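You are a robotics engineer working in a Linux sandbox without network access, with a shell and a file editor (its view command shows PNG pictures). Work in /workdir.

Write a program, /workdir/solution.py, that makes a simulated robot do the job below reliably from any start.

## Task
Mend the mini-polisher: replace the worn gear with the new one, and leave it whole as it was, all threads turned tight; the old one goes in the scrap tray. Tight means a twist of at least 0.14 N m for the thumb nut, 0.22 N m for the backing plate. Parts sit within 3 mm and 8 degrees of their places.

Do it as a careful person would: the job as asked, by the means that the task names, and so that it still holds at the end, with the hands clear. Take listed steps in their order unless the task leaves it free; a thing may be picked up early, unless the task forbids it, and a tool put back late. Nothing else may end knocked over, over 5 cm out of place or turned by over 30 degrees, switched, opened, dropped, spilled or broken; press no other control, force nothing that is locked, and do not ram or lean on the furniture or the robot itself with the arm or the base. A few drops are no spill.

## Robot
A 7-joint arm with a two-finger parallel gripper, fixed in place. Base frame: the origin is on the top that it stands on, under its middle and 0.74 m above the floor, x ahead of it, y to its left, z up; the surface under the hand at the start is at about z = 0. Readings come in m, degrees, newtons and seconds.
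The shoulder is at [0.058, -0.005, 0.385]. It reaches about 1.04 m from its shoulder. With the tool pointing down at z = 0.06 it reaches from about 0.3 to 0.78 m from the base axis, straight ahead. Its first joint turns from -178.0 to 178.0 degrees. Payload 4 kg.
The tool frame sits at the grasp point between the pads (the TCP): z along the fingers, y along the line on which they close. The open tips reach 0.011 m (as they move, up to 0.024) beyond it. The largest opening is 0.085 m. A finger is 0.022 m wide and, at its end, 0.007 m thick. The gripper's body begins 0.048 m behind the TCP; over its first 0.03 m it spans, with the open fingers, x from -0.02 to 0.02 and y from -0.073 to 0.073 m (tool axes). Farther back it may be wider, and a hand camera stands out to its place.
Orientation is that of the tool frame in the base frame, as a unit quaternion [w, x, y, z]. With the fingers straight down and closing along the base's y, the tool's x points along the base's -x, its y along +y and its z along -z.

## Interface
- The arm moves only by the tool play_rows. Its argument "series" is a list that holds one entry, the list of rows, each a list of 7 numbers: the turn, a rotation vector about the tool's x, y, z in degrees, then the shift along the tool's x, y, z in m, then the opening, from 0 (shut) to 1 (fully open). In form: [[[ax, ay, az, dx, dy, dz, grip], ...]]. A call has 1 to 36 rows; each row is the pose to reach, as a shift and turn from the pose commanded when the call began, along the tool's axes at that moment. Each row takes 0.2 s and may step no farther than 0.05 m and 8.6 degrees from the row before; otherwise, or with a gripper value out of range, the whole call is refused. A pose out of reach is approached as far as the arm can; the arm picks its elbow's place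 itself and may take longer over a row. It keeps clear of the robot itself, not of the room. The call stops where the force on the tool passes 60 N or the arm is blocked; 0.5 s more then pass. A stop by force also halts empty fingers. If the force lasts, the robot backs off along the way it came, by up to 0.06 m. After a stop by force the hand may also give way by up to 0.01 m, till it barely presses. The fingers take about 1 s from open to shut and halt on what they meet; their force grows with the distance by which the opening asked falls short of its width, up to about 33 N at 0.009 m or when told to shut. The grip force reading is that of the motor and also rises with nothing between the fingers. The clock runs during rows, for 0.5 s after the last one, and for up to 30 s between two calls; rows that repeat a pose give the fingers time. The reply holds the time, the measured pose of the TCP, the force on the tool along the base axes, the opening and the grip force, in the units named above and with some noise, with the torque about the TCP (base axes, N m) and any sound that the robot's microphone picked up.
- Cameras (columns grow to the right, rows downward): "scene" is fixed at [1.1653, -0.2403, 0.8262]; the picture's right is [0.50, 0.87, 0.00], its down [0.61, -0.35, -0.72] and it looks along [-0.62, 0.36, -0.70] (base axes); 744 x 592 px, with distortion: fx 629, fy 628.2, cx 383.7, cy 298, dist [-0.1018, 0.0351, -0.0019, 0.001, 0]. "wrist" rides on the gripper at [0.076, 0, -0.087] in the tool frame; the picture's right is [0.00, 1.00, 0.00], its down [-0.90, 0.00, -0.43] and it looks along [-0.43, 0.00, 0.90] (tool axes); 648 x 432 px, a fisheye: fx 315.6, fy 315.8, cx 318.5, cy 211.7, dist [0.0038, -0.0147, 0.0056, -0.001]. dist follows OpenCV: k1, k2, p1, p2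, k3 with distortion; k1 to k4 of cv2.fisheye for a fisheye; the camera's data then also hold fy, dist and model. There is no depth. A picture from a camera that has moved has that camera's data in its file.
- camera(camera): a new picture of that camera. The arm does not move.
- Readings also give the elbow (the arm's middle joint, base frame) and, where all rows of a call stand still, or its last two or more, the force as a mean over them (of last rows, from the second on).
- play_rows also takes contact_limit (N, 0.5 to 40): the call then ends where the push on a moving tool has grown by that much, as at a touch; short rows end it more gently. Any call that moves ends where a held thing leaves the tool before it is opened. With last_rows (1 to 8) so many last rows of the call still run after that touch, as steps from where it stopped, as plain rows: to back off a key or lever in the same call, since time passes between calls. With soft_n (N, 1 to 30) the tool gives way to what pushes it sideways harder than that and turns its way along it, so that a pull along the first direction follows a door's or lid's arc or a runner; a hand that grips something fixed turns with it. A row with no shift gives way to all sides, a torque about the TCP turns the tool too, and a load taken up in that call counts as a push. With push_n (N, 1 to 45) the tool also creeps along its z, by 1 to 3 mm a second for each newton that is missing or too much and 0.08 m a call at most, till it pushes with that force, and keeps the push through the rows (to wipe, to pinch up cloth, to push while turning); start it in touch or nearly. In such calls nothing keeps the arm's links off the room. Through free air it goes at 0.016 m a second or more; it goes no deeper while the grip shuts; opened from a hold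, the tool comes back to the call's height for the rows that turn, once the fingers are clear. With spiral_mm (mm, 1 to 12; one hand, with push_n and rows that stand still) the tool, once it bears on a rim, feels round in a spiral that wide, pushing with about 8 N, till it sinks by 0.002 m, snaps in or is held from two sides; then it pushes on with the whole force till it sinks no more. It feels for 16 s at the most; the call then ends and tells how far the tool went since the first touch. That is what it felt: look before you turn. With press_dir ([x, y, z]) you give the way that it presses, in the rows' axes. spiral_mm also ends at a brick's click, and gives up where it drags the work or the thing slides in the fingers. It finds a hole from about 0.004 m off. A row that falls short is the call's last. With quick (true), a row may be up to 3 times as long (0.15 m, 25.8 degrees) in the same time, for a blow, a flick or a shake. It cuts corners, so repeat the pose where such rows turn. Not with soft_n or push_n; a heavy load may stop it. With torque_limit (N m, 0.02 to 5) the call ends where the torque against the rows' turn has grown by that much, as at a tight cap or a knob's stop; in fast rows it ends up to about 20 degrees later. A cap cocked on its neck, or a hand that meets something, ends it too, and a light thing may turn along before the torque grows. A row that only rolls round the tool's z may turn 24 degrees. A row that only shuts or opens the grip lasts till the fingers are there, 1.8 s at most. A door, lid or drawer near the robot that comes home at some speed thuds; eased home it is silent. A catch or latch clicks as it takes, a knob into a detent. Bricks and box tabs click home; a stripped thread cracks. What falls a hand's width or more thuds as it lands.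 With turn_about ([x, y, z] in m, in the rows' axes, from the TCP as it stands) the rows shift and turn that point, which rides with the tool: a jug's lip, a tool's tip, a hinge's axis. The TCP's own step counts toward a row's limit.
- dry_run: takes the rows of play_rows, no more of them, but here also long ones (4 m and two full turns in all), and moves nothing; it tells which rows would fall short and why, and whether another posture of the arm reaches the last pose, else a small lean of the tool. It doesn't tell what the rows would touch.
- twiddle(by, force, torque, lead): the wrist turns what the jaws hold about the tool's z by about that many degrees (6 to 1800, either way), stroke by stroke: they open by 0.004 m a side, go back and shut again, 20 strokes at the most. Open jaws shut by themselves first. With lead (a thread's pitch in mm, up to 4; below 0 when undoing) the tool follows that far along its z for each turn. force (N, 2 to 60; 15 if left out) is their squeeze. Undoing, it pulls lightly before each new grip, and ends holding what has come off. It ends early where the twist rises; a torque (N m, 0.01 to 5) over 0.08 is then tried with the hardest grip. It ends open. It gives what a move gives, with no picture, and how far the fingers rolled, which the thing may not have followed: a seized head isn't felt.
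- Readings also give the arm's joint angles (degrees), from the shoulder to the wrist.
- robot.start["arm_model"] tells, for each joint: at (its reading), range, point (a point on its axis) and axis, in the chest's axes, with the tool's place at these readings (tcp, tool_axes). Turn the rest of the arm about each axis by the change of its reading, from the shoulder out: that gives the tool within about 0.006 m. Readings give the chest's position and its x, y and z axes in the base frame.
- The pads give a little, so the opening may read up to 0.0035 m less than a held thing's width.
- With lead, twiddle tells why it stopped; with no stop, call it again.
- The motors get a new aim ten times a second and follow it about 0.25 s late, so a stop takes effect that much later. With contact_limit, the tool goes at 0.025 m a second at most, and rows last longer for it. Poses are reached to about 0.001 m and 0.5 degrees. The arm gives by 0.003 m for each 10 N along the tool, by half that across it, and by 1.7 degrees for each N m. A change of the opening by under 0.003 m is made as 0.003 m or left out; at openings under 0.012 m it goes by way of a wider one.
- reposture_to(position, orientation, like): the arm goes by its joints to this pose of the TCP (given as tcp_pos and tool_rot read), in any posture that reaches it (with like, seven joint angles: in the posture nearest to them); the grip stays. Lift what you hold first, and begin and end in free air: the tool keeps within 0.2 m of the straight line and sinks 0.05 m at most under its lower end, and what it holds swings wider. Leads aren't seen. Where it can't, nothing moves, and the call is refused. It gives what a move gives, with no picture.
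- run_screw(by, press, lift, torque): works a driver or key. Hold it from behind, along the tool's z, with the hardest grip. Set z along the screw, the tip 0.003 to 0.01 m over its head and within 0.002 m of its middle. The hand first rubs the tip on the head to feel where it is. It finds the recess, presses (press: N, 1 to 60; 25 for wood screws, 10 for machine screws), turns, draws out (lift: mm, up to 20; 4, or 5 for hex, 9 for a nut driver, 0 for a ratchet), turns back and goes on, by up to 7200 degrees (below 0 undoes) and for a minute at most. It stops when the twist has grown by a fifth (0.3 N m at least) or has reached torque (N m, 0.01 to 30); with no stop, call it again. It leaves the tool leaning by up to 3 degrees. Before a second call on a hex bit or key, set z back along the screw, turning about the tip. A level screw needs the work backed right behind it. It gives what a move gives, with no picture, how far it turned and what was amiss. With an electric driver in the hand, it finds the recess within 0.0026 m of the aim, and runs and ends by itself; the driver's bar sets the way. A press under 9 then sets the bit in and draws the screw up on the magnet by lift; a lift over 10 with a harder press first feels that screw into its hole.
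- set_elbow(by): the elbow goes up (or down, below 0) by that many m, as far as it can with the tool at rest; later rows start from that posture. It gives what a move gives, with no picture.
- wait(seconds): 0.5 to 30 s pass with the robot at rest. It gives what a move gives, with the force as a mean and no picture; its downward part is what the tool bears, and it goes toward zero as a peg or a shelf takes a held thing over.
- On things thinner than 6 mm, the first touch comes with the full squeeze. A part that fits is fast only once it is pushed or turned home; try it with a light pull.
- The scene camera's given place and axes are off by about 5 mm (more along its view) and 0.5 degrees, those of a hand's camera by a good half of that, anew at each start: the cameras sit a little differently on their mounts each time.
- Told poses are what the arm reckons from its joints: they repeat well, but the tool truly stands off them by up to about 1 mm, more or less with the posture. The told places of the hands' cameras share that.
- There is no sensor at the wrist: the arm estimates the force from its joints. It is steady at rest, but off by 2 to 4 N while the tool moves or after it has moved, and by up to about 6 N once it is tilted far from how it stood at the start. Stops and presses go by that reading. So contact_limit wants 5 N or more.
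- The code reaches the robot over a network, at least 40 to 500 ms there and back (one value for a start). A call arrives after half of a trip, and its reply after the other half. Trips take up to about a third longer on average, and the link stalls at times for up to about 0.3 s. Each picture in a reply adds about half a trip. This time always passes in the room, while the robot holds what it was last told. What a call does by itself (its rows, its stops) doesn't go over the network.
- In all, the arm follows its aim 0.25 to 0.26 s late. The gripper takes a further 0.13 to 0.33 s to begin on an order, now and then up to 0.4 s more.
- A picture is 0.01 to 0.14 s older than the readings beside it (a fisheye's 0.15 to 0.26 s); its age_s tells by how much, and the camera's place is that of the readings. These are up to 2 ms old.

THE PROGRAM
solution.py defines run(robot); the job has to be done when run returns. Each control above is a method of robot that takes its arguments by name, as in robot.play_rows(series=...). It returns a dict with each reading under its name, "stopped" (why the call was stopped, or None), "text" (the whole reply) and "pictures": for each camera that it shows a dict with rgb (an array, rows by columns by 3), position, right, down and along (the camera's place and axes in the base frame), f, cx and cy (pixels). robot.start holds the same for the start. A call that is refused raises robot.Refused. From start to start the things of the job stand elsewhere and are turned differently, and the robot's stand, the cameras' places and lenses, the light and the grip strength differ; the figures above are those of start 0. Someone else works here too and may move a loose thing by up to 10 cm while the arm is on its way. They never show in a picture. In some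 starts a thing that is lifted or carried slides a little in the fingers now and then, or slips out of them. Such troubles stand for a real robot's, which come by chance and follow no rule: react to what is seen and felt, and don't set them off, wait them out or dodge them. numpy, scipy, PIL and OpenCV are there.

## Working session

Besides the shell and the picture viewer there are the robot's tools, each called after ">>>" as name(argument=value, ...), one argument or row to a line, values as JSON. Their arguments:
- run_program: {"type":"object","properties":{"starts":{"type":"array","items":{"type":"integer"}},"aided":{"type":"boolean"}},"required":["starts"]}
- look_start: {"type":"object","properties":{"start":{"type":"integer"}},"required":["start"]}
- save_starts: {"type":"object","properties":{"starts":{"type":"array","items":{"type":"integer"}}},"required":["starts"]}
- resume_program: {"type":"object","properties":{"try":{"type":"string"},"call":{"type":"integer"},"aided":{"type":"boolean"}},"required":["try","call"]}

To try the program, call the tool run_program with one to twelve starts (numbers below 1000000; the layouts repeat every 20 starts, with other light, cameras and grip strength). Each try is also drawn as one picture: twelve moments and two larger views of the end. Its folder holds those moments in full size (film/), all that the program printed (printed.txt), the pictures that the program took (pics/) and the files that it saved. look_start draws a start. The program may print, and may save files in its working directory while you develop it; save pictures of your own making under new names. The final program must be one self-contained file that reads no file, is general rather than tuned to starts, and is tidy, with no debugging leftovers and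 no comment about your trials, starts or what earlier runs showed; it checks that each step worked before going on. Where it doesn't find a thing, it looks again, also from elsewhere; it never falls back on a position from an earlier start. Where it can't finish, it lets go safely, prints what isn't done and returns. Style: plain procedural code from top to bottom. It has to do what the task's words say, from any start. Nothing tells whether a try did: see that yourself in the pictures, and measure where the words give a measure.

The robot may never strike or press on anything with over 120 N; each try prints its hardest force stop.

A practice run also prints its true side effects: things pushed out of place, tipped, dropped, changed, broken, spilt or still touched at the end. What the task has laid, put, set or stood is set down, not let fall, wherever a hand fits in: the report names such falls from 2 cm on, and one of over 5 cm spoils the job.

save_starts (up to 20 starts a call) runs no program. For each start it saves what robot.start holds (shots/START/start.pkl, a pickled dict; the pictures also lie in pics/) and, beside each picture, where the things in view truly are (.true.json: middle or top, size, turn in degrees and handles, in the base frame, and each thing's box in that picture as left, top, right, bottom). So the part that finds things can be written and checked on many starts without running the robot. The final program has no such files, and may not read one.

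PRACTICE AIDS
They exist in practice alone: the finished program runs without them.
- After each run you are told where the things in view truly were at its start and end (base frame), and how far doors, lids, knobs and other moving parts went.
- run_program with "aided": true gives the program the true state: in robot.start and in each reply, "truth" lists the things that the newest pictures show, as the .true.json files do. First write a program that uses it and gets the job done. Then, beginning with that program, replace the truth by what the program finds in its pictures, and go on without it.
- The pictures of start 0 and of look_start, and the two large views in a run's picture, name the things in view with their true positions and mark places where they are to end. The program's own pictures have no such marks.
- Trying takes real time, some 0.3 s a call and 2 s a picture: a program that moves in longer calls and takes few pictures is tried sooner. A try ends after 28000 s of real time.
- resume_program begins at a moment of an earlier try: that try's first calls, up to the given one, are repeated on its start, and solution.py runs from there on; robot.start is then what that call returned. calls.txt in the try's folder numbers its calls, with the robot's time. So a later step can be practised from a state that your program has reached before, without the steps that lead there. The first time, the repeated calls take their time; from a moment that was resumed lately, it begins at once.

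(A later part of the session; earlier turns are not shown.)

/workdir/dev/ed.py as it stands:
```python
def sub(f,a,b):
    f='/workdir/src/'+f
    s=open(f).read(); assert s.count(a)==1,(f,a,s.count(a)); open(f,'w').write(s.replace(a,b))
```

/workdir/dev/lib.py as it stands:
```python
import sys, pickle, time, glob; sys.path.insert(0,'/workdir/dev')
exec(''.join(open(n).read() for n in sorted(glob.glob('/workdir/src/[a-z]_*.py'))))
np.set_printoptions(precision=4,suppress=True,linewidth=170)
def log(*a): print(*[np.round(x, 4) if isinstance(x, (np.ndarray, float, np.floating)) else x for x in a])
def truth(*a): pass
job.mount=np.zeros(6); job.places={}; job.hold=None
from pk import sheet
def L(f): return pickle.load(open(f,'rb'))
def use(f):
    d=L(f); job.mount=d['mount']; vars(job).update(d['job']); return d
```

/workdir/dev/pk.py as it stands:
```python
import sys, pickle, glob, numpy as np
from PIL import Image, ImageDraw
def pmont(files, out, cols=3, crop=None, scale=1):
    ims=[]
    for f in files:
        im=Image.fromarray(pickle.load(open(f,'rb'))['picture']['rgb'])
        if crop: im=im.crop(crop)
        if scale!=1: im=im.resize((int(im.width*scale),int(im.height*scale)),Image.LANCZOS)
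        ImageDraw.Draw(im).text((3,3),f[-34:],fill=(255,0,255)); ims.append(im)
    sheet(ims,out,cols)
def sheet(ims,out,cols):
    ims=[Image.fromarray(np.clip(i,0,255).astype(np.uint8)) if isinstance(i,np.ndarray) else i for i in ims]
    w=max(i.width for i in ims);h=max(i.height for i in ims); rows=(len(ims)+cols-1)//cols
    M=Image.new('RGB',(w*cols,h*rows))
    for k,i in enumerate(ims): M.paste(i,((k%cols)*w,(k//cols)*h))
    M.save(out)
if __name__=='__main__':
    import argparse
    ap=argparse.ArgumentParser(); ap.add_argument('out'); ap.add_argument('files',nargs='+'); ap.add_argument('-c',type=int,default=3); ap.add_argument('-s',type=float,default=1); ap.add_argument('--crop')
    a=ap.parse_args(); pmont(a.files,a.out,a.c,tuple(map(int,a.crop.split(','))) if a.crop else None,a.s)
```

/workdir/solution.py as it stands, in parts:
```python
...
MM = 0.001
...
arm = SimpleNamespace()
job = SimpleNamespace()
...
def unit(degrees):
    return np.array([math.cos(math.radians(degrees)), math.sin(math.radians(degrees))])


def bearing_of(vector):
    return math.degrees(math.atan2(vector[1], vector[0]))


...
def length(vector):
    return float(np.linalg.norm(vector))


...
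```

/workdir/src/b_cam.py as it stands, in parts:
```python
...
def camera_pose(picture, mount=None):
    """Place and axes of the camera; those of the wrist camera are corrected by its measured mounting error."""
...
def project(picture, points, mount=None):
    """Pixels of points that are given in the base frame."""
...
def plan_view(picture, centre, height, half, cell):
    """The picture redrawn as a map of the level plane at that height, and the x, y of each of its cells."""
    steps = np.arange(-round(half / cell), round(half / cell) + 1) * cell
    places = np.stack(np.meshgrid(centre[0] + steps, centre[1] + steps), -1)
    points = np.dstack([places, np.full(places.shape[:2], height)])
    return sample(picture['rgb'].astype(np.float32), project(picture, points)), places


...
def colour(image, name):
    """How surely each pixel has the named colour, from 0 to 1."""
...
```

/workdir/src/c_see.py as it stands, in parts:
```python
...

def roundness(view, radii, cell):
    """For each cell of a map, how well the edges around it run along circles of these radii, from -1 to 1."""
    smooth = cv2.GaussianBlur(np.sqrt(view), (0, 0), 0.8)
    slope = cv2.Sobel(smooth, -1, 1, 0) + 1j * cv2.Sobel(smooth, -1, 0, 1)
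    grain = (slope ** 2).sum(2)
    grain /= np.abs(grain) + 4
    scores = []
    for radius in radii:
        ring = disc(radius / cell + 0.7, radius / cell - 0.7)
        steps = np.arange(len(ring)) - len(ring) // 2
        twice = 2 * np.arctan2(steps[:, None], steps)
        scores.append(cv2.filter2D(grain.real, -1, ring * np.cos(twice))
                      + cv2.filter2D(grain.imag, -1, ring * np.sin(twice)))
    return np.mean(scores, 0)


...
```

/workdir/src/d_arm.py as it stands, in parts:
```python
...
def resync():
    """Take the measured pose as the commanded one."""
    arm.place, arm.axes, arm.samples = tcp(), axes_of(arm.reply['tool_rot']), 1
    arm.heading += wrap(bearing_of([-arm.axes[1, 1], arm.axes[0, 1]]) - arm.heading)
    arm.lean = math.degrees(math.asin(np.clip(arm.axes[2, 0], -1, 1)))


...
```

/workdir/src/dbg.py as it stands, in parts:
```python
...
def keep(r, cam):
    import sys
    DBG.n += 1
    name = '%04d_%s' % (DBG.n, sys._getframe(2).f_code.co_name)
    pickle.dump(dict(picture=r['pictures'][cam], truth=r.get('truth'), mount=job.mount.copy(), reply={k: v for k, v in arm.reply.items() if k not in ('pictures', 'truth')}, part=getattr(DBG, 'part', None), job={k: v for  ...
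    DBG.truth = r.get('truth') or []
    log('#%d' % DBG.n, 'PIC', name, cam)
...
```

View /tmp/m.png

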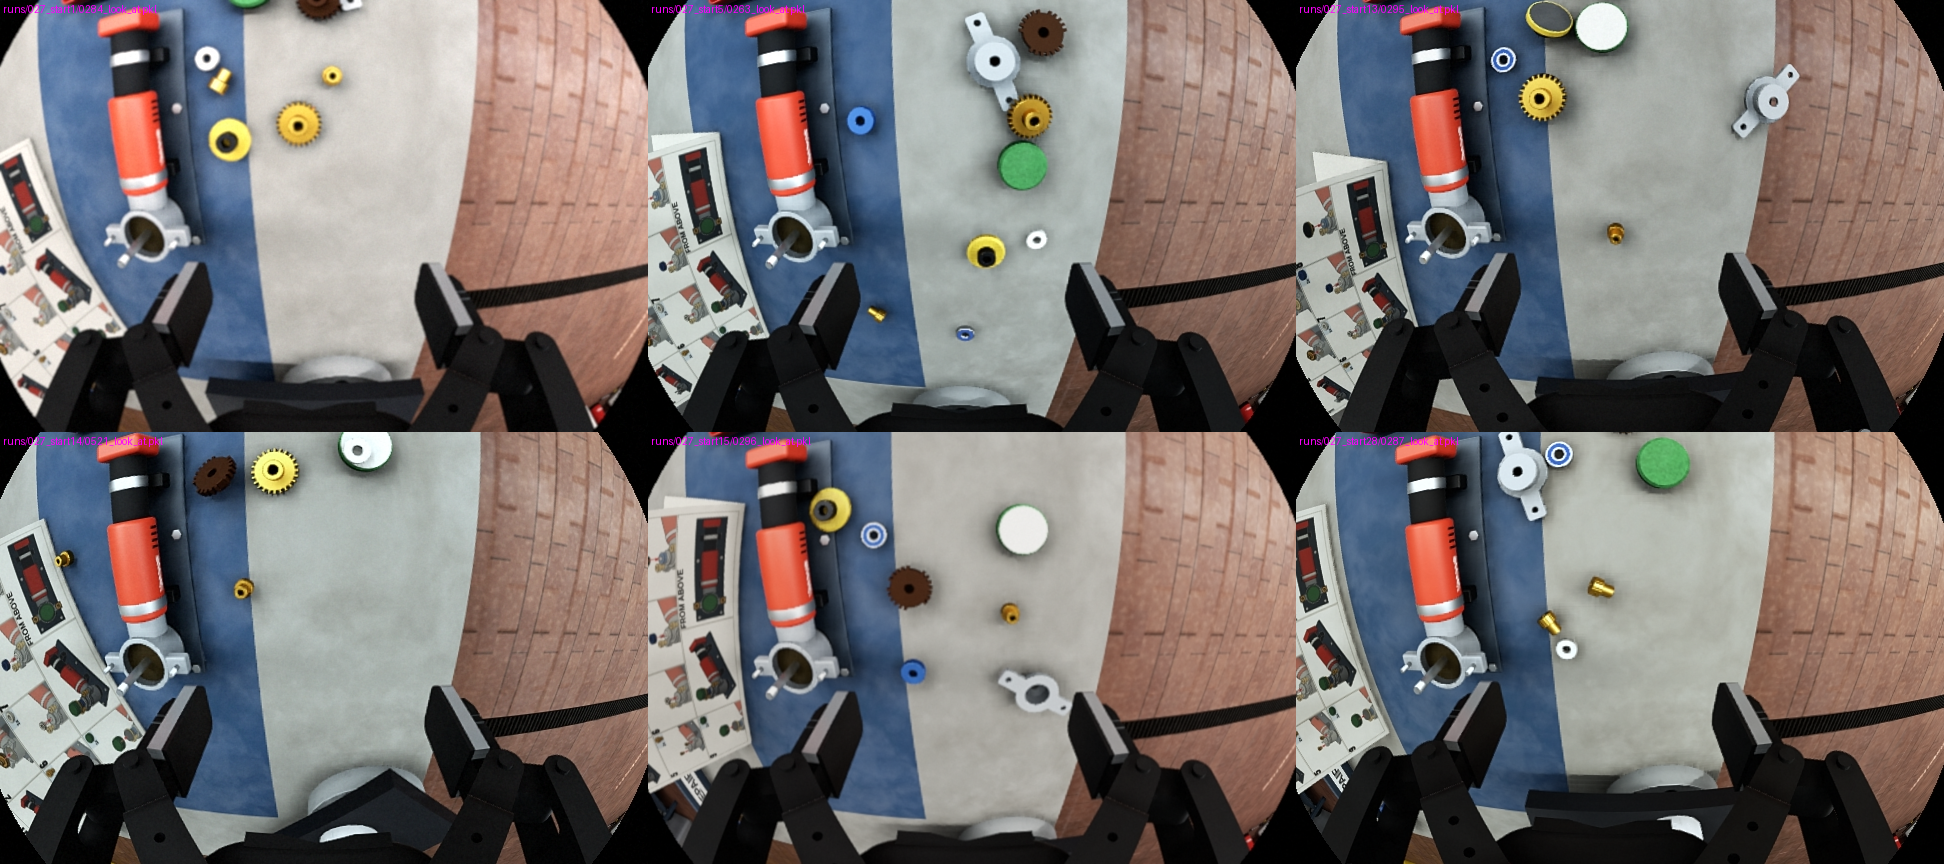

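```bash
cd /workdir; cp -r src /tmp/src_before_recovery; cat > /tmp/a.py <<'E'
exec(open('dev/lib.py').read())
from PIL import Image
ims=[]
for s,n,pts in ((1,284,[(230,140),(220,82)]),(5,263,[(338,250),(228,314)]),(13,295,[(254,20),(305,25),(473,100)]),(14,521,[(215,45),(365,20)]),(15,296,[(388,260),(362,182),(182,78)])):
    im=L(f'runs/027_start{s}/{n:04d}_look_at.pkl')['picture']['rgb']
    for x,y in pts:
        ims.append(Image.fromarray(im).crop((x-45,y-45,x+45,y+45)).resize((300,300),Image.LANCZOS))
sheet(ims,'/tmp/m.png',6)
E
python3 /tmp/a.py
```

```text
(no output)
```

View /tmp/m.png

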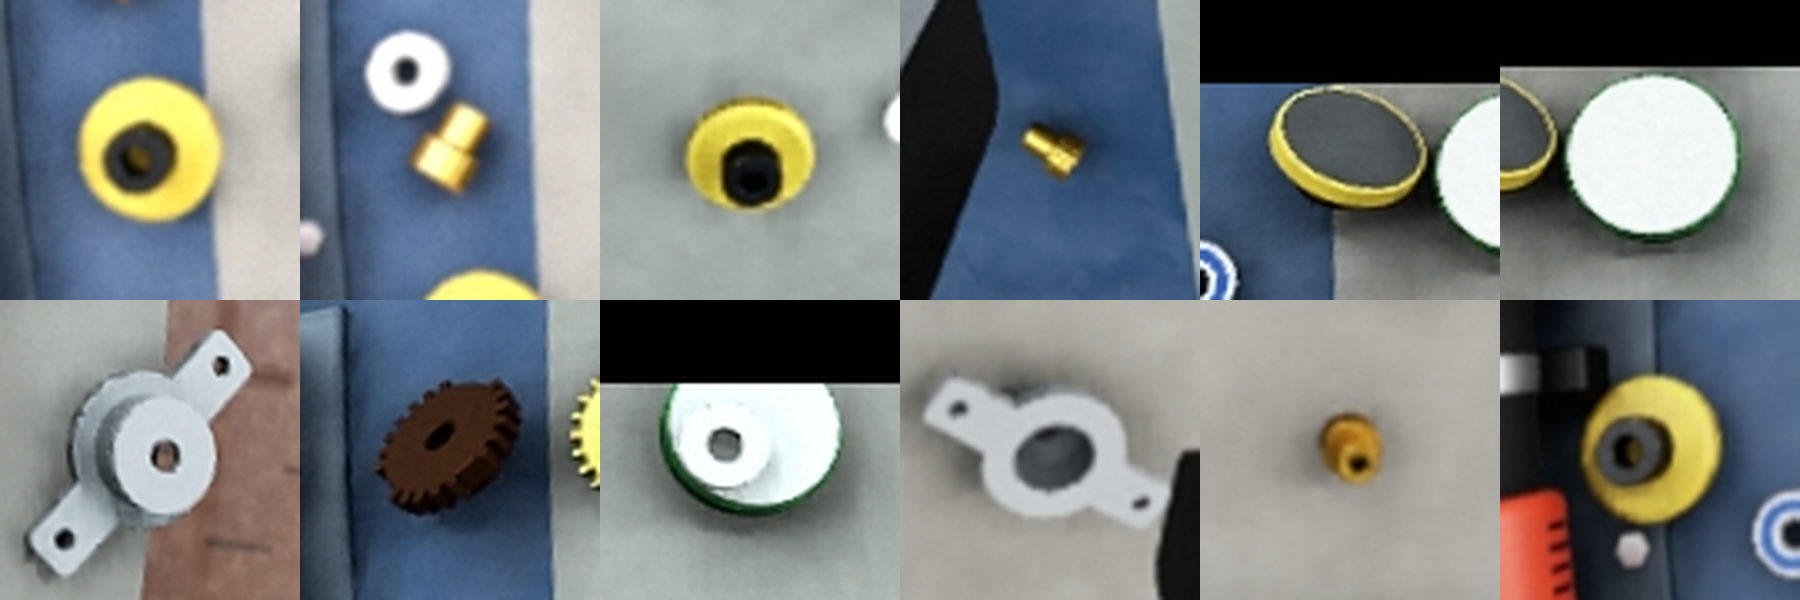

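```bash
cd /workdir; cat > src/a_parts.py <<'E'
def layer(size, low, high, tint=None, offset=0):
    """A round or oblong slice of a part, in mm: the rims of its two faces, and its colour (None for a hole)."""
    if isinstance(size, tuple):
        outline = np.array([[1, 1], [-1, 1], [-1, -1], [1, -1]]) * size
    else:
        outline = np.array([size * unit(angle) for angle in range(0, 360, 15)])
    rims = [np.column_stack([outline + [0, offset], np.full(len(outline), z)]) for z in (low, high)]
    return SimpleNamespace(rims=np.array(rims) * MM, middle=(low + high) / 2 * MM, tint=tint)


def bore(radius, low, high, offset=0):
    return [layer(radius, z, z, offset=offset) for z in (low - 0.1, high + 0.1)]


def part_model(name, width, span, height, seat, grasp, edges, face, layers, rests, waist,
               stud=0, pitch=0.0, thread=0.0, twist=0.0, push_fit=False, squeeze=0.0):
    """A part, in mm. It is gripped across `width`, with the fingertips `grasp` above its foot, and its foot belongs at
    the height `seat`, on the spindle or on a stud. From above it shows circular `edges` and a coloured ring (`face`).
    Once fallen, it comes to lie at one of the tilts in `rests` and is gripped by its `waist` (width, height)."""
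    return SimpleNamespace(name=name, width=width * MM, span=span * MM, height=height * MM, seat=seat * MM,
                           grasp=grasp * MM, edges=[r * MM for r in edges],
                           face=(face[0] * MM, face[1] * MM, face[2]), layers=layers, rests=rests,
                           waist=(waist[0] * MM, waist[1] * MM), stud=stud,
                           pitch=pitch * MM, thread=thread * MM, twist=twist, push_fit=push_fit, squeeze=squeeze * MM)


PAD = part_model('foam pad', 56, 56, 22, 142.5, 4, [27.5], (0, 24, 'green'),
                 [layer(26, 0, 2, 'pale'), layer(28, 2, 22, 'green')], (0, 90, 180), (56, 12), squeeze=42)
PLATE = part_model('backing plate', 50, 50, 23, 119, 13, [22.8, 24.8], (0, 20, 'dark'),
                   [layer(4, -0.1, -0.1), layer(11, 0, 13, 'dark'), layer(25, 13, 22.5, 'brass'),
                    layer(23, 22.5, 23, 'dark')], (0, 48, 180), (50, 18), pitch=1.5, thread=5, twist=0.45)
COLLAR = part_model('dust collar', 32, 32, 12, 107, 1.5, [6, 15.6], (7.5, 14, 'blue'),
                    [layer(16, 0, 12, 'blue'), *bore(6, 0, 12)], (0, 90), (32, 6))
SEAL = part_model('grease seal', 27, 27, 8, 99, 1.2, [5.2, 13.2], (6.5, 12, 'pale'),
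                  [layer(13.5, 0, 8, 'pale'), *bore(5.2, 0, 8)], (0, 90), (27, 4), push_fit=True)
RIGHT_NUT, LEFT_NUT = (part_model(name, 22, 22, 26, 83, 15, [3.45, 10.4], (4.5, 9.5, 'brass'),
                                  [layer(7.5, 0, 14, 'brass'), layer(11, 14, 26, 'brass'), *bore(3.4, 0, 26)],
                                  (0, 83, 180), (22, 20), stud=side, pitch=1, thread=6, twist=0.24)
                       for name, side in (('right thumb nut', -1), ('left thumb nut', 1)))
COVER = part_model('gear cover', 42, 113, 24, 75, 12, [6, 20.6], (8, 19, 'pale'),
                   [layer(16, -0.1, -0.1), layer((11, 56.5), 0, 8, 'pale'), layer(29, 0, 8, 'pale'),
                    layer(21, 8, 24, 'pale'), layer(6, 24.1, 24.1), *bore(4, 0, 8, 46), *bore(4, 0, 8, -46)],
                   (0, 117, 180), (58, 4))
BEARING = part_model('ball bearing', 30, 30, 9, 85, 1.2, [5, 7.8, 12.5, 14.6], (8.5, 11.8, 'blue'),
                     [layer(15, 0.2, 8.8, 'pale'), *(layer(12.5, z, z, 'blue') for z in (0.1, 8.9)),
                      *(layer(7.8, z, z, 'pale') for z in (0, 9)), *bore(5, 0, 9)], (0, 90), (30, 4.5), push_fit=True)
WORN_GEAR, NEW_GEAR = (part_model(name, 22, 51, 22, 63, 13, [5.5, 10.5], (6.5, 20, tint),
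                                  [layer(24.5, 0, 9, tint), layer(11, 9, 22, tint), *bore(5.5, 0, 22)],
                                  (0, 136, 180), (49, 4.5))
                       for name, tint in (('worn gear', 'brown'), ('new gear', 'brass')))
TAKING_APART = [PAD, PLATE, COLLAR, SEAL, RIGHT_NUT, LEFT_NUT, COVER, BEARING, WORN_GEAR]
PUTTING_TOGETHER = [NEW_GEAR, BEARING, COVER, LEFT_NUT, RIGHT_NUT, SEAL, COLLAR, PLATE, PAD]

SPINDLE_TOP, STUD_TOP, STUD_OFFSET, EAR_HEIGHT = 0.131, 0.095, 0.046, 0.008
TRAY_AREA, TRAY_RIM, TRAY_FLOOR = 0.13 * 0.11, 0.03, 0.004
# The polisher as blocks: from, to (toward its tail), half width, height.
POLISHER_BLOCKS = [(-0.06, 0.25, 0.05, 0.01), (-0.035, 0.27, 0.035, 0.095), (-0.012, 0.012, 0.058, 0.11),
                   (-0.028, 0.028, 0.028, 0.165)]


E
python3 - <<'E'
exec(open('/workdir/dev/ed.py').read())
sub('c_see.py','''def roundness(view, radii, cell):
    """For each cell of a map, how well the edges around it run along circles of these radii, from -1 to 1."""
    smooth = cv2.GaussianBlur(np.sqrt(view), (0, 0), 0.8)
    slope = cv2.Sobel(smooth, -1, 1, 0) + 1j * cv2.Sobel(smooth, -1, 0, 1)
    grain = (slope ** 2).sum(2)
    grain /= np.abs(grain) + 4
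    scores = []
''','''def edge_grain(view):
    """The edges in a map as complex numbers: the angle is twice their direction, the size nears 1 for a clear edge."""
    smooth = cv2.GaussianBlur(np.sqrt(view), (0, 0), 0.8)
    slope = cv2.Sobel(smooth, -1, 1, 0) + 1j * cv2.Sobel(smooth, -1, 0, 1)
    grain = (slope ** 2).sum(2)
    return grain / (np.abs(grain) + 4)


def roundness(view, radii, cell):
    """For each cell of a map, how well the edges around it run along circles of these radii, from -1 to 1."""
    grain, scores = edge_grain(view), []
''')
sub('d_arm.py',"math.degrees(math.asin(np.clip(arm.axes[2, 0], -1, 1)))","bearing_of([-arm.axes[2, 2], arm.axes[2, 0]])")
E
cat > src/c_slie.py <<'E'
# ---------------------------------------------------------------- finding parts that have fallen over

FINE_CELL = 0.8 * MM
FALSE_COLOURS = np.random.default_rng(1).uniform(0, 255, (20, 3)).astype(np.float32)


def tilt_of(turn):
    return math.degrees(math.acos(np.clip(turn[2, 2], -1, 1)))


def surface_points(part, turn):
    """Points on the rims of a turned part, measured from its middle."""
    return (np.vstack([one.rims.reshape(-1, 3) for one in part.layers]) - [0, 0, part.height / 2]) @ turn.T


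def resting_turns(part):
    """The ways in which a part can lie on a level top."""
    turns = []
    for tilt in part.rests:
        directions = range(0, 360, 20) if tilt % 180 else range(0, 180, 8) if part is COVER else [0]
        turns += [Rotation.from_euler('ZY', [direction, tilt], degrees=True).as_matrix() for direction in directions]
    return turns


def tints_of(part):
    return sorted({one.tint for one in part.layers if one.tint})


def evidence(part, picture, near, within):
    """The edges and the part's colours in a map of the bench around a place."""
    margin = round((part.span / 2 + 0.014) / FINE_CELL)
    view, places = plan_view(picture, near, part.height / 2, within + margin * FINE_CELL, FINE_CELL)
    grain = edge_grain(view)
    return SimpleNamespace(eye=camera_pose(picture)[0], near=near, margin=margin,
                           edges=np.dstack([grain.real, grain.imag]).astype(np.float32),
                           tints=np.dstack([colour(view, tint) for tint in tints_of(part)]).astype(np.float32),
                           places=places[margin:-margin, margin:-margin])


def draw_part(part, turn, middle, seen):
    """The numbers of the part's faces as they would show in a map; odd for the sides of layers, even for their ends."""
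    faces = np.zeros((2 * seen.margin + 1,) * 2, np.uint8)
    eye_level = (seen.eye - middle) @ turn[:, 2] + part.height / 2
    for index, one in sorted(enumerate(part.layers), key=lambda entry: -abs(entry[1].middle - eye_level)):
        rays = middle + (one.rims - [0, 0, part.height / 2]) @ turn.T - seen.eye
        cast = seen.eye[:2] + rays[..., :2] * (part.height / 2 - seen.eye[2]) / rays[..., 2:]
        corners = np.round(((cast - middle[:2]) / FINE_CELL + seen.margin) * 16).astype(np.int32)
        cv2.fillConvexPoly(faces, cv2.convexHull(corners.reshape(-1, 2)), 2 * index + 1, shift=4)
        cv2.fillConvexPoly(faces, corners[int(eye_level > one.middle)], 2 * index + 2, shift=4)
    return faces


def match_pose(part, turn, lift, views):
    """Where the part, turned like that and raised off the bench by `lift`, fits the maps best, and how well."""
    height, score = lift - surface_points(part, turn)[:, 2].min(), 0.0
    face_tints = [None] + [one.tint for one in part.layers for _ in range(2)]
    palette = np.array([[tint == face for tint in tints_of(part)] for face in face_tints], np.float32)
    for seen in views:
        faces = draw_part(part, turn, np.array([*seen.near, height]), seen)
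        outline = cv2.morphologyEx(faces, cv2.MORPH_GRADIENT, np.ones((3, 3))) > 0
        grain, tints = edge_grain(FALSE_COLOURS[faces]) * outline / outline.sum(), palette[faces]
        edges = np.dstack([grain.real, grain.imag]).astype(np.float32)
        score += (cv2.matchTemplate(seen.edges, edges, cv2.TM_CCORR)
                  * cv2.matchTemplate(seen.tints, tints / tints.sum(), cv2.TM_CCORR)) / len(views)
    best = np.unravel_index(np.argmax(score), score.shape)
    return SimpleNamespace(turn=turn, lift=lift, middle=np.array([*views[0].places[best], height]),
                           score=float(score[best]))


def score_of(pose):
    return pose.score


def spot_fallen(picture, part, near, within):
    """The likeliest poses of the part within some distance of `near`, whichever way up it lies."""
    tile, turns, found = 0.04, resting_turns(part), []
    steps = np.arange(-round(within / tile / 2), round(within / tile / 2) + 1) * 2 * tile
    for middle in (near + [x, y] for x in steps for y in steps if math.hypot(x, y) < within + tile / 2):
        seen = evidence(part, picture, middle, tile + 2 * MM)
        if seen.tints.sum() * FINE_CELL ** 2 > part.waist[0] * part.height / 3:
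            found.append(max((match_pose(part, turn, 0.0, [seen]) for turn in turns), key=score_of))
    return sorted(found, key=score_of, reverse=True)


def fit_pose(pictures, part, near):
    """The pose of the part at about that place that agrees best with pictures from several sides."""
    views = [evidence(part, picture, near, 0.014) for picture in pictures]
    rough = [match_pose(part, turn, lift, views) for turn in resting_turns(part) for lift in (0.0, 0.008)]
    fitted = []
    for pose in sorted(rough, key=score_of)[-4:]:
        views = [evidence(part, picture, pose.middle[:2], 0.006) for picture in pictures]
        pose = match_pose(part, pose.turn, pose.lift, views)
        for angle in (12, 12, 8, 8, 4, 4, 2):
            swings = Rotation.from_rotvec(angle * np.vstack([np.eye(3), -np.eye(3)]), degrees=True).as_matrix()
            tries = [(pose.turn @ swing, pose.lift) for swing in swings]
            tries += [(pose.turn, max(0.0, pose.lift + sense * angle * MM / 4)) for sense in (-1, 1)]
            pose = max([pose] + [match_pose(part, turn, lift, views) for turn, lift in tries], key=score_of)
        fitted.append(pose)
    return max(fitted, key=score_of)


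E
cat > dev/f1.py <<'E'
exec(open('dev/lib.py').read())
from PIL import Image, ImageDraw
PARTS={p.name:p for p in TAKING_APART+[NEW_GEAR]}; PARTS['thumb nut']=LEFT_NUT
def overlay(pic,part,pose,size=260,half=0.05):
    px=project(pic,pose.middle); r=max(length(project(pic,pose.middle+[half*(1.4 if part is COVER else 0.8),0,0])-px),12)
    im=Image.fromarray(pic['rgb']).resize((size,size),Image.LANCZOS,box=None) if 0 else Image.fromarray(pic['rgb']).transform((size,size),Image.EXTENT,(px[0]+.5-r,px[1]+.5-r,px[0]+.5+r,px[1]+.5+r),Image.BICUBIC)
    d=ImageDraw.Draw(im)
    for one in part.layers:
        for rim in one.rims:
            q=(project(pic,pose.middle+(rim-[0,0,part.height/2])@pose.turn.T)-px)/r*size/2+size/2
            d.line([tuple(a) for a in q]+[tuple(q[0])],fill=(255,0,255),width=1)
    d.text((2,2),f'{part.name} {pose.score:.2f} t{tilt_of(pose.turn):.0f} l{pose.lift*1000:.0f}',fill=(255,0,0))
    return im
if __name__=='__main__':
    fs=sorted(glob.glob('runs/027_start28/*_run.pkl')); ims=[]
    for i in range(0,len(fs),3):
        ds=[use(f) for f in fs[i:i+3]]; name,c,tilt=ds[0]['part']; part=PARTS[name]; t=time.time()
        pose=fit_pose([d['picture'] for d in ds],part,np.array(c[:2])+[0.004,-0.003])
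        print(name,c,tilt,'->',pose.middle,round(tilt_of(pose.turn)),pose.lift,round(pose.score,2),round(time.time()-t,1))
        ims+=[overlay(d['picture'],part,pose,200) for d in ds]
    sheet(ims,'/tmp/m.png',9)
E
python3 dev/f1.py
```

```text
new gear [0.609, 0.078, 0.011] 0 -> [0.609  0.0774 0.0116] 0 0.0005 0.34 2.0
ball bearing [0.559, 0.148, 0.005] 0 -> [0.5598 0.1482 0.0053] 4 0.0 0.69 1.8
gear cover [0.542, 0.19, 0.012] 0 -> [0.542  0.1902 0.0121] 0 0.0 0.58 5.7
grease seal [0.326, 0.148, 0.004] 0 -> [0.326  0.1482 0.0045] 2 0.0 0.82 1.3
dust collar [0.62, 0.173, 0.006] 180 -> [0.62   0.1732 0.0061] 0 0.0 0.83 1.5
foam pad [0.548, 0.038, 0.011] 0 -> [0.548  0.0382 0.011 ] 0 0.0 0.66 2.7
thumb nut [0.406, 0.103, 0.01] 77 -> [0.406  0.1032 0.0106] 79 0.0 0.55 1.2
thumb nut [0.362, 0.165, 0.011] 90 -> [0.3628 0.1652 0.0117] 93 0.0 0.49 1.2
backing plate [0.701, 0.011, 0.015] 48 -> [0.7018 0.0104 0.0182] 50 0.0 0.47 2.5
worn gear [0.634, 0.027, 0.011] 0 -> [0.6348 0.0264 0.0111] 0 0.0 0.44 2.0
```

View /tmp/m.png

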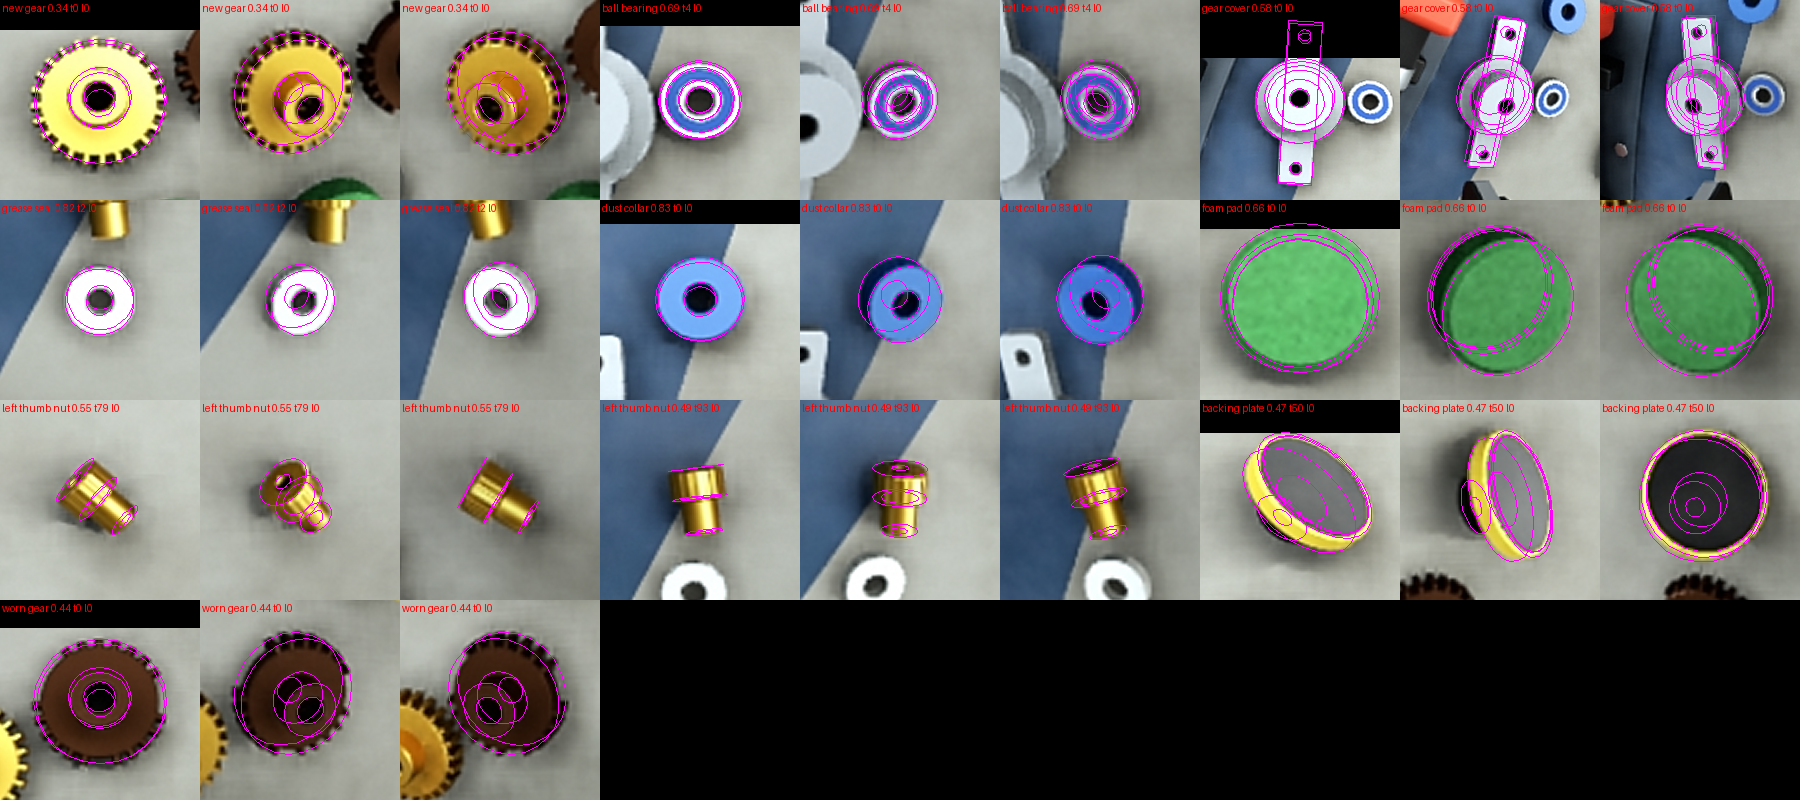

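```bash
cd /workdir; cat > dev/f2.py <<'E'
__name__='x'; exec(open('dev/f1.py').read())
ims=[]
for spec in sys.argv[1:]:
    s,n=spec.split(':'); d=use(f'runs/027_start{s}/{int(n):04d}_look_at.pkl'); pic=d['picture']
    near=np.array(d['reply']['tcp_pos'][:2])+0.03*unit(job.heading)
    rows=[[],[]]
    for part in [PAD,PLATE,COLLAR,SEAL,LEFT_NUT,COVER,BEARING,WORN_GEAR,NEW_GEAR]:
        t=time.time(); found=spot_fallen(pic,part,near,0.2); keep=[]
        for p in found:
            if all(length(p.middle-q.middle)>0.015 for q in keep): keep.append(p)
        print(s,part.name,len(found),round(time.time()-t,1),[(round(p.score,2),round(tilt_of(p.turn))) for p in keep[:4]])
        for k in range(2): rows[k].append(overlay(pic,part,keep[k],170) if len(keep)>k else Image.new('RGB',(170,170)))
    ims+=rows[0]+rows[1]
sheet(ims,'/tmp/m.png',9)
E
python3 dev/f2.py 1:284 5:263 14:521 15:296
```

```text
1 foam pad 21 2.4 [(0.2, 180), (0.16, 180), (0.14, 90), (0.13, 180)]
1 backing plate 19 2.1 [(0.82, 180), (0.49, 180), (0.3, 0), (0.27, 48)]
1 dust collar 8 0.5 [(0.28, 90), (0.27, 90), (0.26, 90), (0.23, 90)]
1 grease seal 21 1.1 [(0.92, 0), (0.39, 90), (0.3, 90), (0.29, 90)]
1 left thumb nut 15 0.8 [(0.69, 0), (0.59, 180), (0.49, 83), (0.25, 83)]
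1 gear cover 21 9.7 [(0.2, 117), (0.19, 180), (0.18, 117), (0.17, 117)]
1 ball bearing 21 1.9 [(0.35, 0), (0.29, 90), (0.28, 90), (0.28, 90)]
1 worn gear 7 0.6 [(0.16, 136), (0.14, 136), (0.09, 180), (0.07, 136)]
1 new gear 14 1.0 [(0.73, 0), (0.64, 180), (0.1, 136), (0.07, 136)]
5 foam pad 21 2.4 [(0.63, 0), (0.37, 180), (0.2, 180), (0.17, 90)]
5 backing plate 21 2.4 [(0.79, 180), (0.33, 180), (0.31, 0), (0.2, 48)]
5 dust collar 8 0.5 [(0.87, 0), (0.27, 90), (0.24, 90), (0.22, 90)]
5 grease seal 21 1.1 [(0.72, 0), (0.51, 90), (0.43, 90), (0.38, 90)]
5 left thumb nut 12 0.6 [(0.55, 0), (0.22, 83), (0.22, 83), (0.21, 83)]
5 gear cover 21 10.0 [(0.54, 0), (0.41, 117), (0.41, 117), (0.4, 117)]
5 ball bearing 21 1.9 [(0.44, 90), (0.37, 90), (0.37, 0), (0.36, 90)]
5 worn gear 12 0.9 [(0.34, 180), (0.19, 136), (0.1, 136), (0.06, 136)]
5 new gear 13 0.9 [(0.63, 0), (0.43, 136), (0.32, 180), (0.2, 136)]
14 foam pad 21 2.4 [(0.43, 180), (0.14, 180), (0.14, 180), (0.12, 90)]
14 backing plate 18 2.1 [(0.32, 0), (0.31, 48), (0.19, 48), (0.18, 48)]
14 dust collar 12 0.7 [(0.34, 90), (0.28, 90), (0.28, 90), (0.25, 90)]
14 grease seal 21 1.1 [(0.6, 0), (0.46, 90), (0.27, 90), (0.27, 90)]
14 left thumb nut 15 0.8 [(0.66, 180), (0.61, 0), (0.14, 83), (0.12, 83)]
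14 gear cover 21 10.0 [(0.25, 0), (0.19, 117), (0.17, 117), (0.17, 117)]
14 ball bearing 21 1.8 [(0.38, 90), (0.35, 90), (0.31, 90), (0.27, 90)]
14 worn gear 7 0.6 [(0.4, 136), (0.24, 136), (0.15, 136), (0.04, 136)]
14 new gear 16 1.2 [(0.32, 0), (0.17, 136), (0.08, 180), (0.08, 136)]
15 foam pad 21 2.5 [(0.67, 180), (0.19, 180), (0.18, 180), (0.14, 180)]
15 backing plate 21 2.4 [(0.84, 180), (0.4, 48), (0.19, 48), (0.13, 0)]
15 dust collar 10 0.6 [(0.71, 0), (0.29, 0), (0.24, 90), (0.22, 90)]
15 grease seal 21 1.1 [(0.42, 0), (0.41, 0), (0.4, 90), (0.39, 90)]
15 left thumb nut 11 0.6 [(0.57, 180), (0.24, 83), (0.22, 83), (0.19, 83)]
15 gear cover 21 10.1 [(0.55, 180), (0.29, 0), (0.18, 117), (0.17, 180)]
15 ball bearing 21 1.9 [(0.74, 0), (0.37, 90), (0.35, 90), (0.34, 90)]
15 worn gear 8 0.7 [(0.45, 180), (0.19, 136), (0.1, 136), (0.05, 136)]
15 new gear 11 0.8 [(0.68, 0), (0.3, 180), (0.08, 136), (0.07, 136)]
```

View /tmp/m.png

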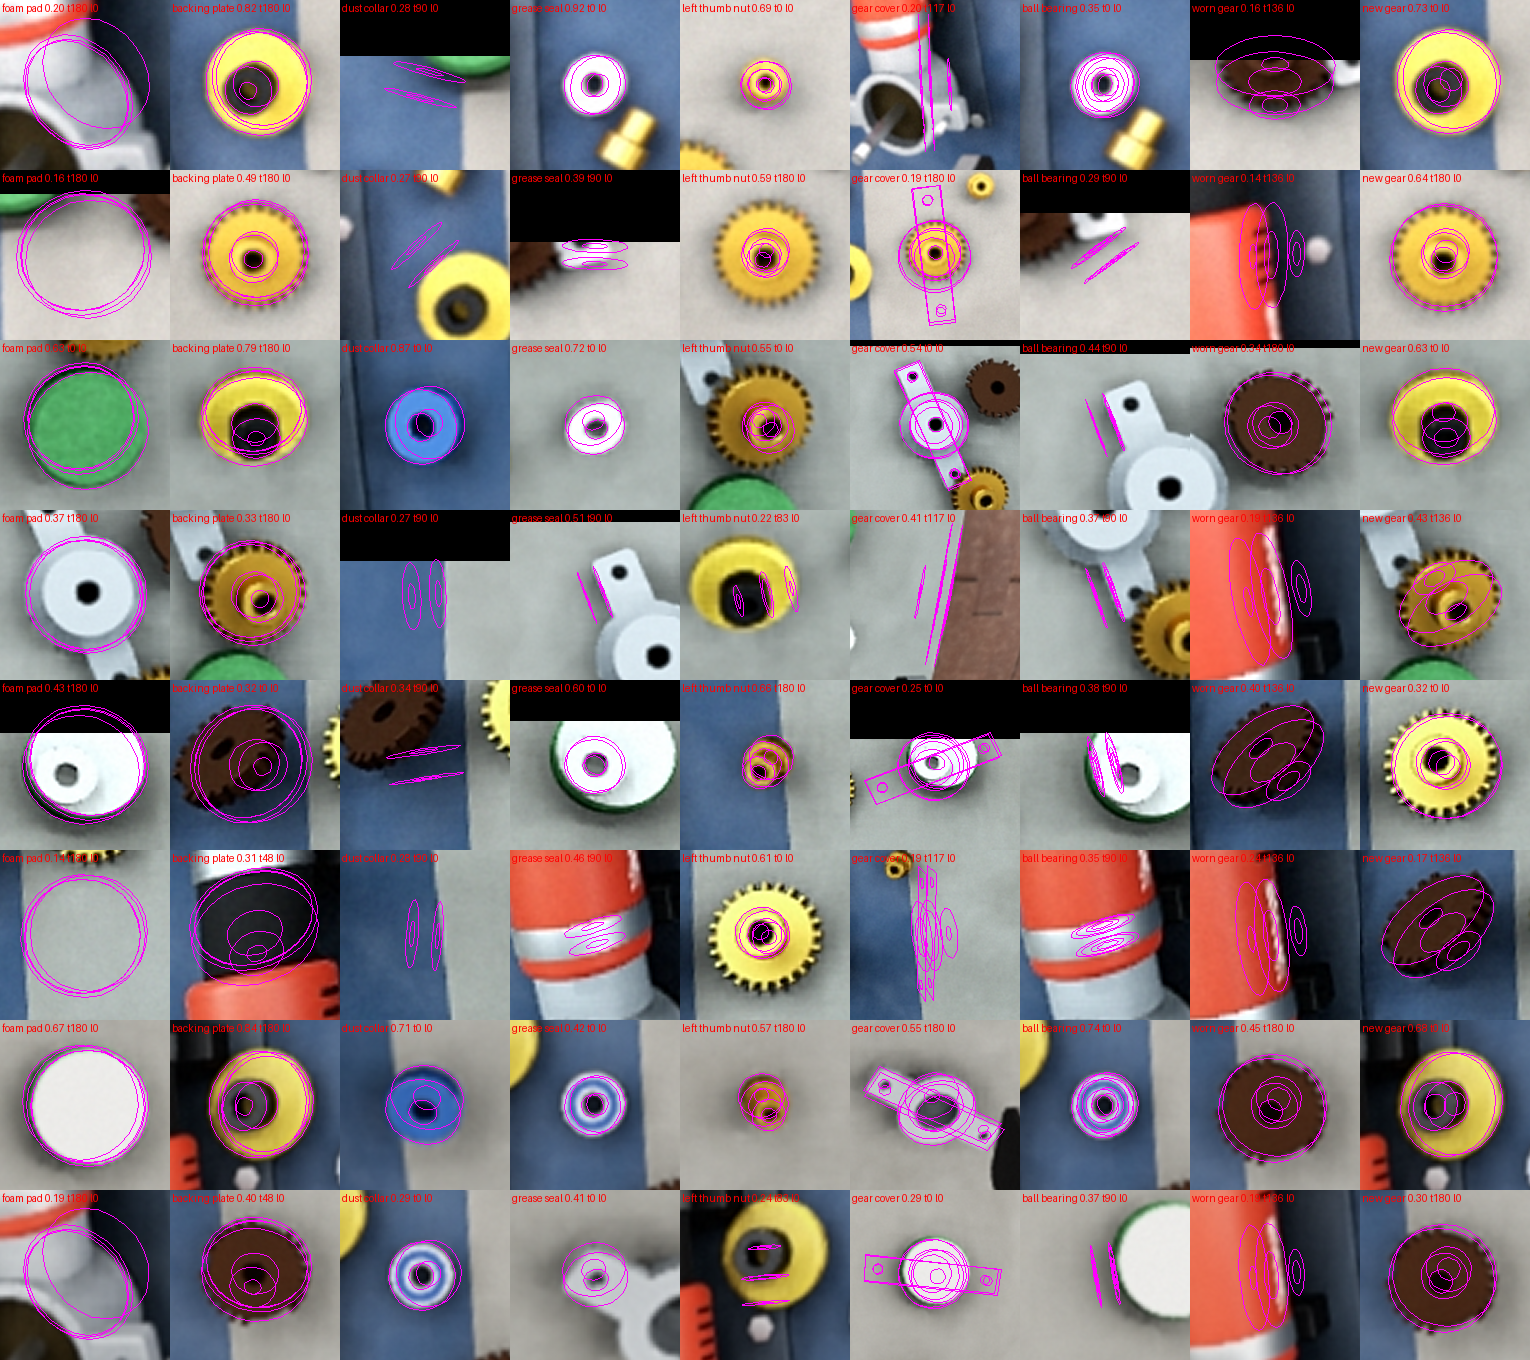

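```bash
cd /workdir; python3 - <<'E'
exec(open('/workdir/dev/ed.py').read())
sub('c_slie.py','''    for seen in views:
        faces = draw_part(part, turn, np.array([*seen.near, height]), seen)
        outline = cv2.morphologyEx(faces, cv2.MORPH_GRADIENT, np.ones((3, 3))) > 0
        grain, tints = edge_grain(FALSE_COLOURS[faces]) * outline / outline.sum(), palette[faces]
        edges = np.dstack([grain.real, grain.imag]).astype(np.float32)
        score += (cv2.matchTemplate(seen.edges, edges, cv2.TM_CCORR)
                  * cv2.matchTemplate(seen.tints, tints / tints.sum(), cv2.TM_CCORR)) / len(views)
''','''    unlike_bench = [tint in ('brass', 'green', 'brown') for tint in tints_of(part)]
    for seen in views:
        faces = draw_part(part, turn, np.array([*seen.near, height]), seen)
        outline = cv2.morphologyEx(faces, cv2.MORPH_GRADIENT, np.ones((3, 3))) > 0
        around = (cv2.dilate(faces, np.ones((13, 13))) > 0) & (cv2.dilate(faces, np.ones((5, 5))) == 0)
        grain = edge_grain(FALSE_COLOURS[faces]) * outline / outline.sum()
        tints = palette[faces] / palette[faces].sum() - np.multiply.outer(around / around.sum(), unlike_bench)
        edge_fit = cv2.matchTemplate(seen.edges, np.dstack([grain.real, grain.imag]).astype(np.float32), cv2.TM_CCORR)
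        tint_fit = cv2.matchTemplate(seen.tints, tints.astype(np.float32), cv2.TM_CCORR)
        score += edge_fit * np.maximum(tint_fit, 0) / len(views)
''')
E
cat > dev/f3.py <<'E'
__name__='x'; exec(open('dev/f1.py').read())
fs=sorted(glob.glob('runs/027_start28/*_run.pkl')); ims=[]
T=[L(f)['part'] for f in fs[::3]]
for i in (6,9,18):
    ds=[use(f) for f in fs[i:i+3]]; name,c,tilt=ds[0]['part']; pics=[d['picture'] for d in ds]
    for part in [PAD,PLATE,COLLAR,SEAL,LEFT_NUT,COVER,BEARING,WORN_GEAR,NEW_GEAR]:
        found=spot_fallen(pics[1],part,np.array(c[:2]),0.1); out=[]
        for p in found:
            if any(PARTS[t[0]] is part and length(p.middle[:2]-t[1][:2])<0.02 for t in T): continue
            q=fit_pose(pics,part,p.middle[:2]); on=[t[0] for t in T if length(q.middle[:2]-t[1][:2])<0.012]
            out.append((round(p.score,2),round(q.score,2),round(tilt_of(q.turn)),*on))
            if len(out)==2: break
        print(i,part.name,out)
E
python3 dev/f3.py; python3 dev/f1.py
```

```text
6 foam pad [(0.29, 0.33, 180, 'gear cover'), (0.22, 0.37, 12, 'foam pad')]
6 backing plate [(0.31, 0.21, 56), (0.31, 0.24, 52)]
6 dust collar [(0.31, 0.23, 98), (0.28, 0.17, 78)]
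6 grease seal [(0.49, 0.26, 91), (0.47, 0.21, 102)]
6 left thumb nut [(0.1, 0.06, 90), (0.07, 0.04, 71)]
6 gear cover [(0.21, 0.14, 0), (0.21, 0.1, 117)]
6 ball bearing [(0.46, 0.25, 90), (0.43, 0.21, 102)]
6 worn gear [(0.12, 0.06, 116), (0.11, 0.06, 116)]
6 new gear [(0.04, 0.03, 92), (0.01, 0.12, 176, 'new gear')]
9 foam pad [(0.18, 0.09, 114), (0.13, 0.12, 164, 'grease seal')]
9 backing plate [(0.32, 0.21, 52), (0.23, 0.21, 52)]
9 dust collar [(0.38, 0.18, 66), (0.22, 0.2, 114)]
9 grease seal [(0.56, 0.19, 90), (0.55, 0.26, 90)]
9 left thumb nut [(0.05, 0.03, 0), (0.04, 0.02, 6)]
9 gear cover [(0.2, 0.12, 108), (0.18, 0.13, 0)]
9 ball bearing [(0.57, 0.26, 91), (0.46, 0.17, 90)]
9 worn gear [(0.02, 0.08, 146), (0.0, 0.01, 115, 'thumb nut')]
9 new gear [(0.1, 0.09, 112, 'thumb nut'), (0.09, 0.09, 112, 'thumb nut')]
18 foam pad [(0.18, 0.11, 106), (0.16, 0.13, 110)]
18 backing plate [(0.26, 0.23, 63), (0.24, 0.24, 60)]
18 dust collar [(0.26, 0.12, 72), (0.17, 0.19, 102)]
18 grease seal [(0.51, 0.24, 90), (0.5, 0.25, 90)]
18 left thumb nut [(0.03, 0.05, 21, 'grease seal')]
18 gear cover [(0.22, 0.13, 93), (0.21, 0.11, 113)]
18 ball bearing [(0.51, 0.24, 90), (0.5, 0.25, 90)]
18 worn gear []
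18 new gear [(0.07, 0.09, 119, 'thumb nut'), (0.05, 0.07, 135, 'thumb nut')]
new gear [0.609, 0.078, 0.011] 0 -> [0.609  0.0774 0.0116] 0 0.0005 0.34 2.0
ball bearing [0.559, 0.148, 0.005] 0 -> [0.5598 0.1482 0.0053] 4 0.0 0.69 2.0
gear cover [0.542, 0.19, 0.012] 0 -> [0.542  0.1902 0.0121] 0 0.0 0.58 6.1
grease seal [0.326, 0.148, 0.004] 0 -> [0.326  0.1482 0.0045] 2 0.0 0.82 1.4
dust collar [0.62, 0.173, 0.006] 180 -> [0.62   0.1732 0.0061] 0 0.0 0.83 1.6
foam pad [0.548, 0.038, 0.011] 0 -> [0.548  0.0382 0.011 ] 0 0.0 0.66 2.9
thumb nut [0.406, 0.103, 0.01] 77 -> [0.406  0.1032 0.0106] 79 0.0 0.55 1.3
thumb nut [0.362, 0.165, 0.011] 90 -> [0.3628 0.1652 0.0117] 93 0.0 0.49 1.3
backing plate [0.701, 0.011, 0.015] 48 -> [0.7018 0.0104 0.0182] 50 0.0 0.47 2.8
worn gear [0.634, 0.027, 0.011] 0 -> [0.6348 0.0264 0.0111] 0 0.0 0.43 2.2
```

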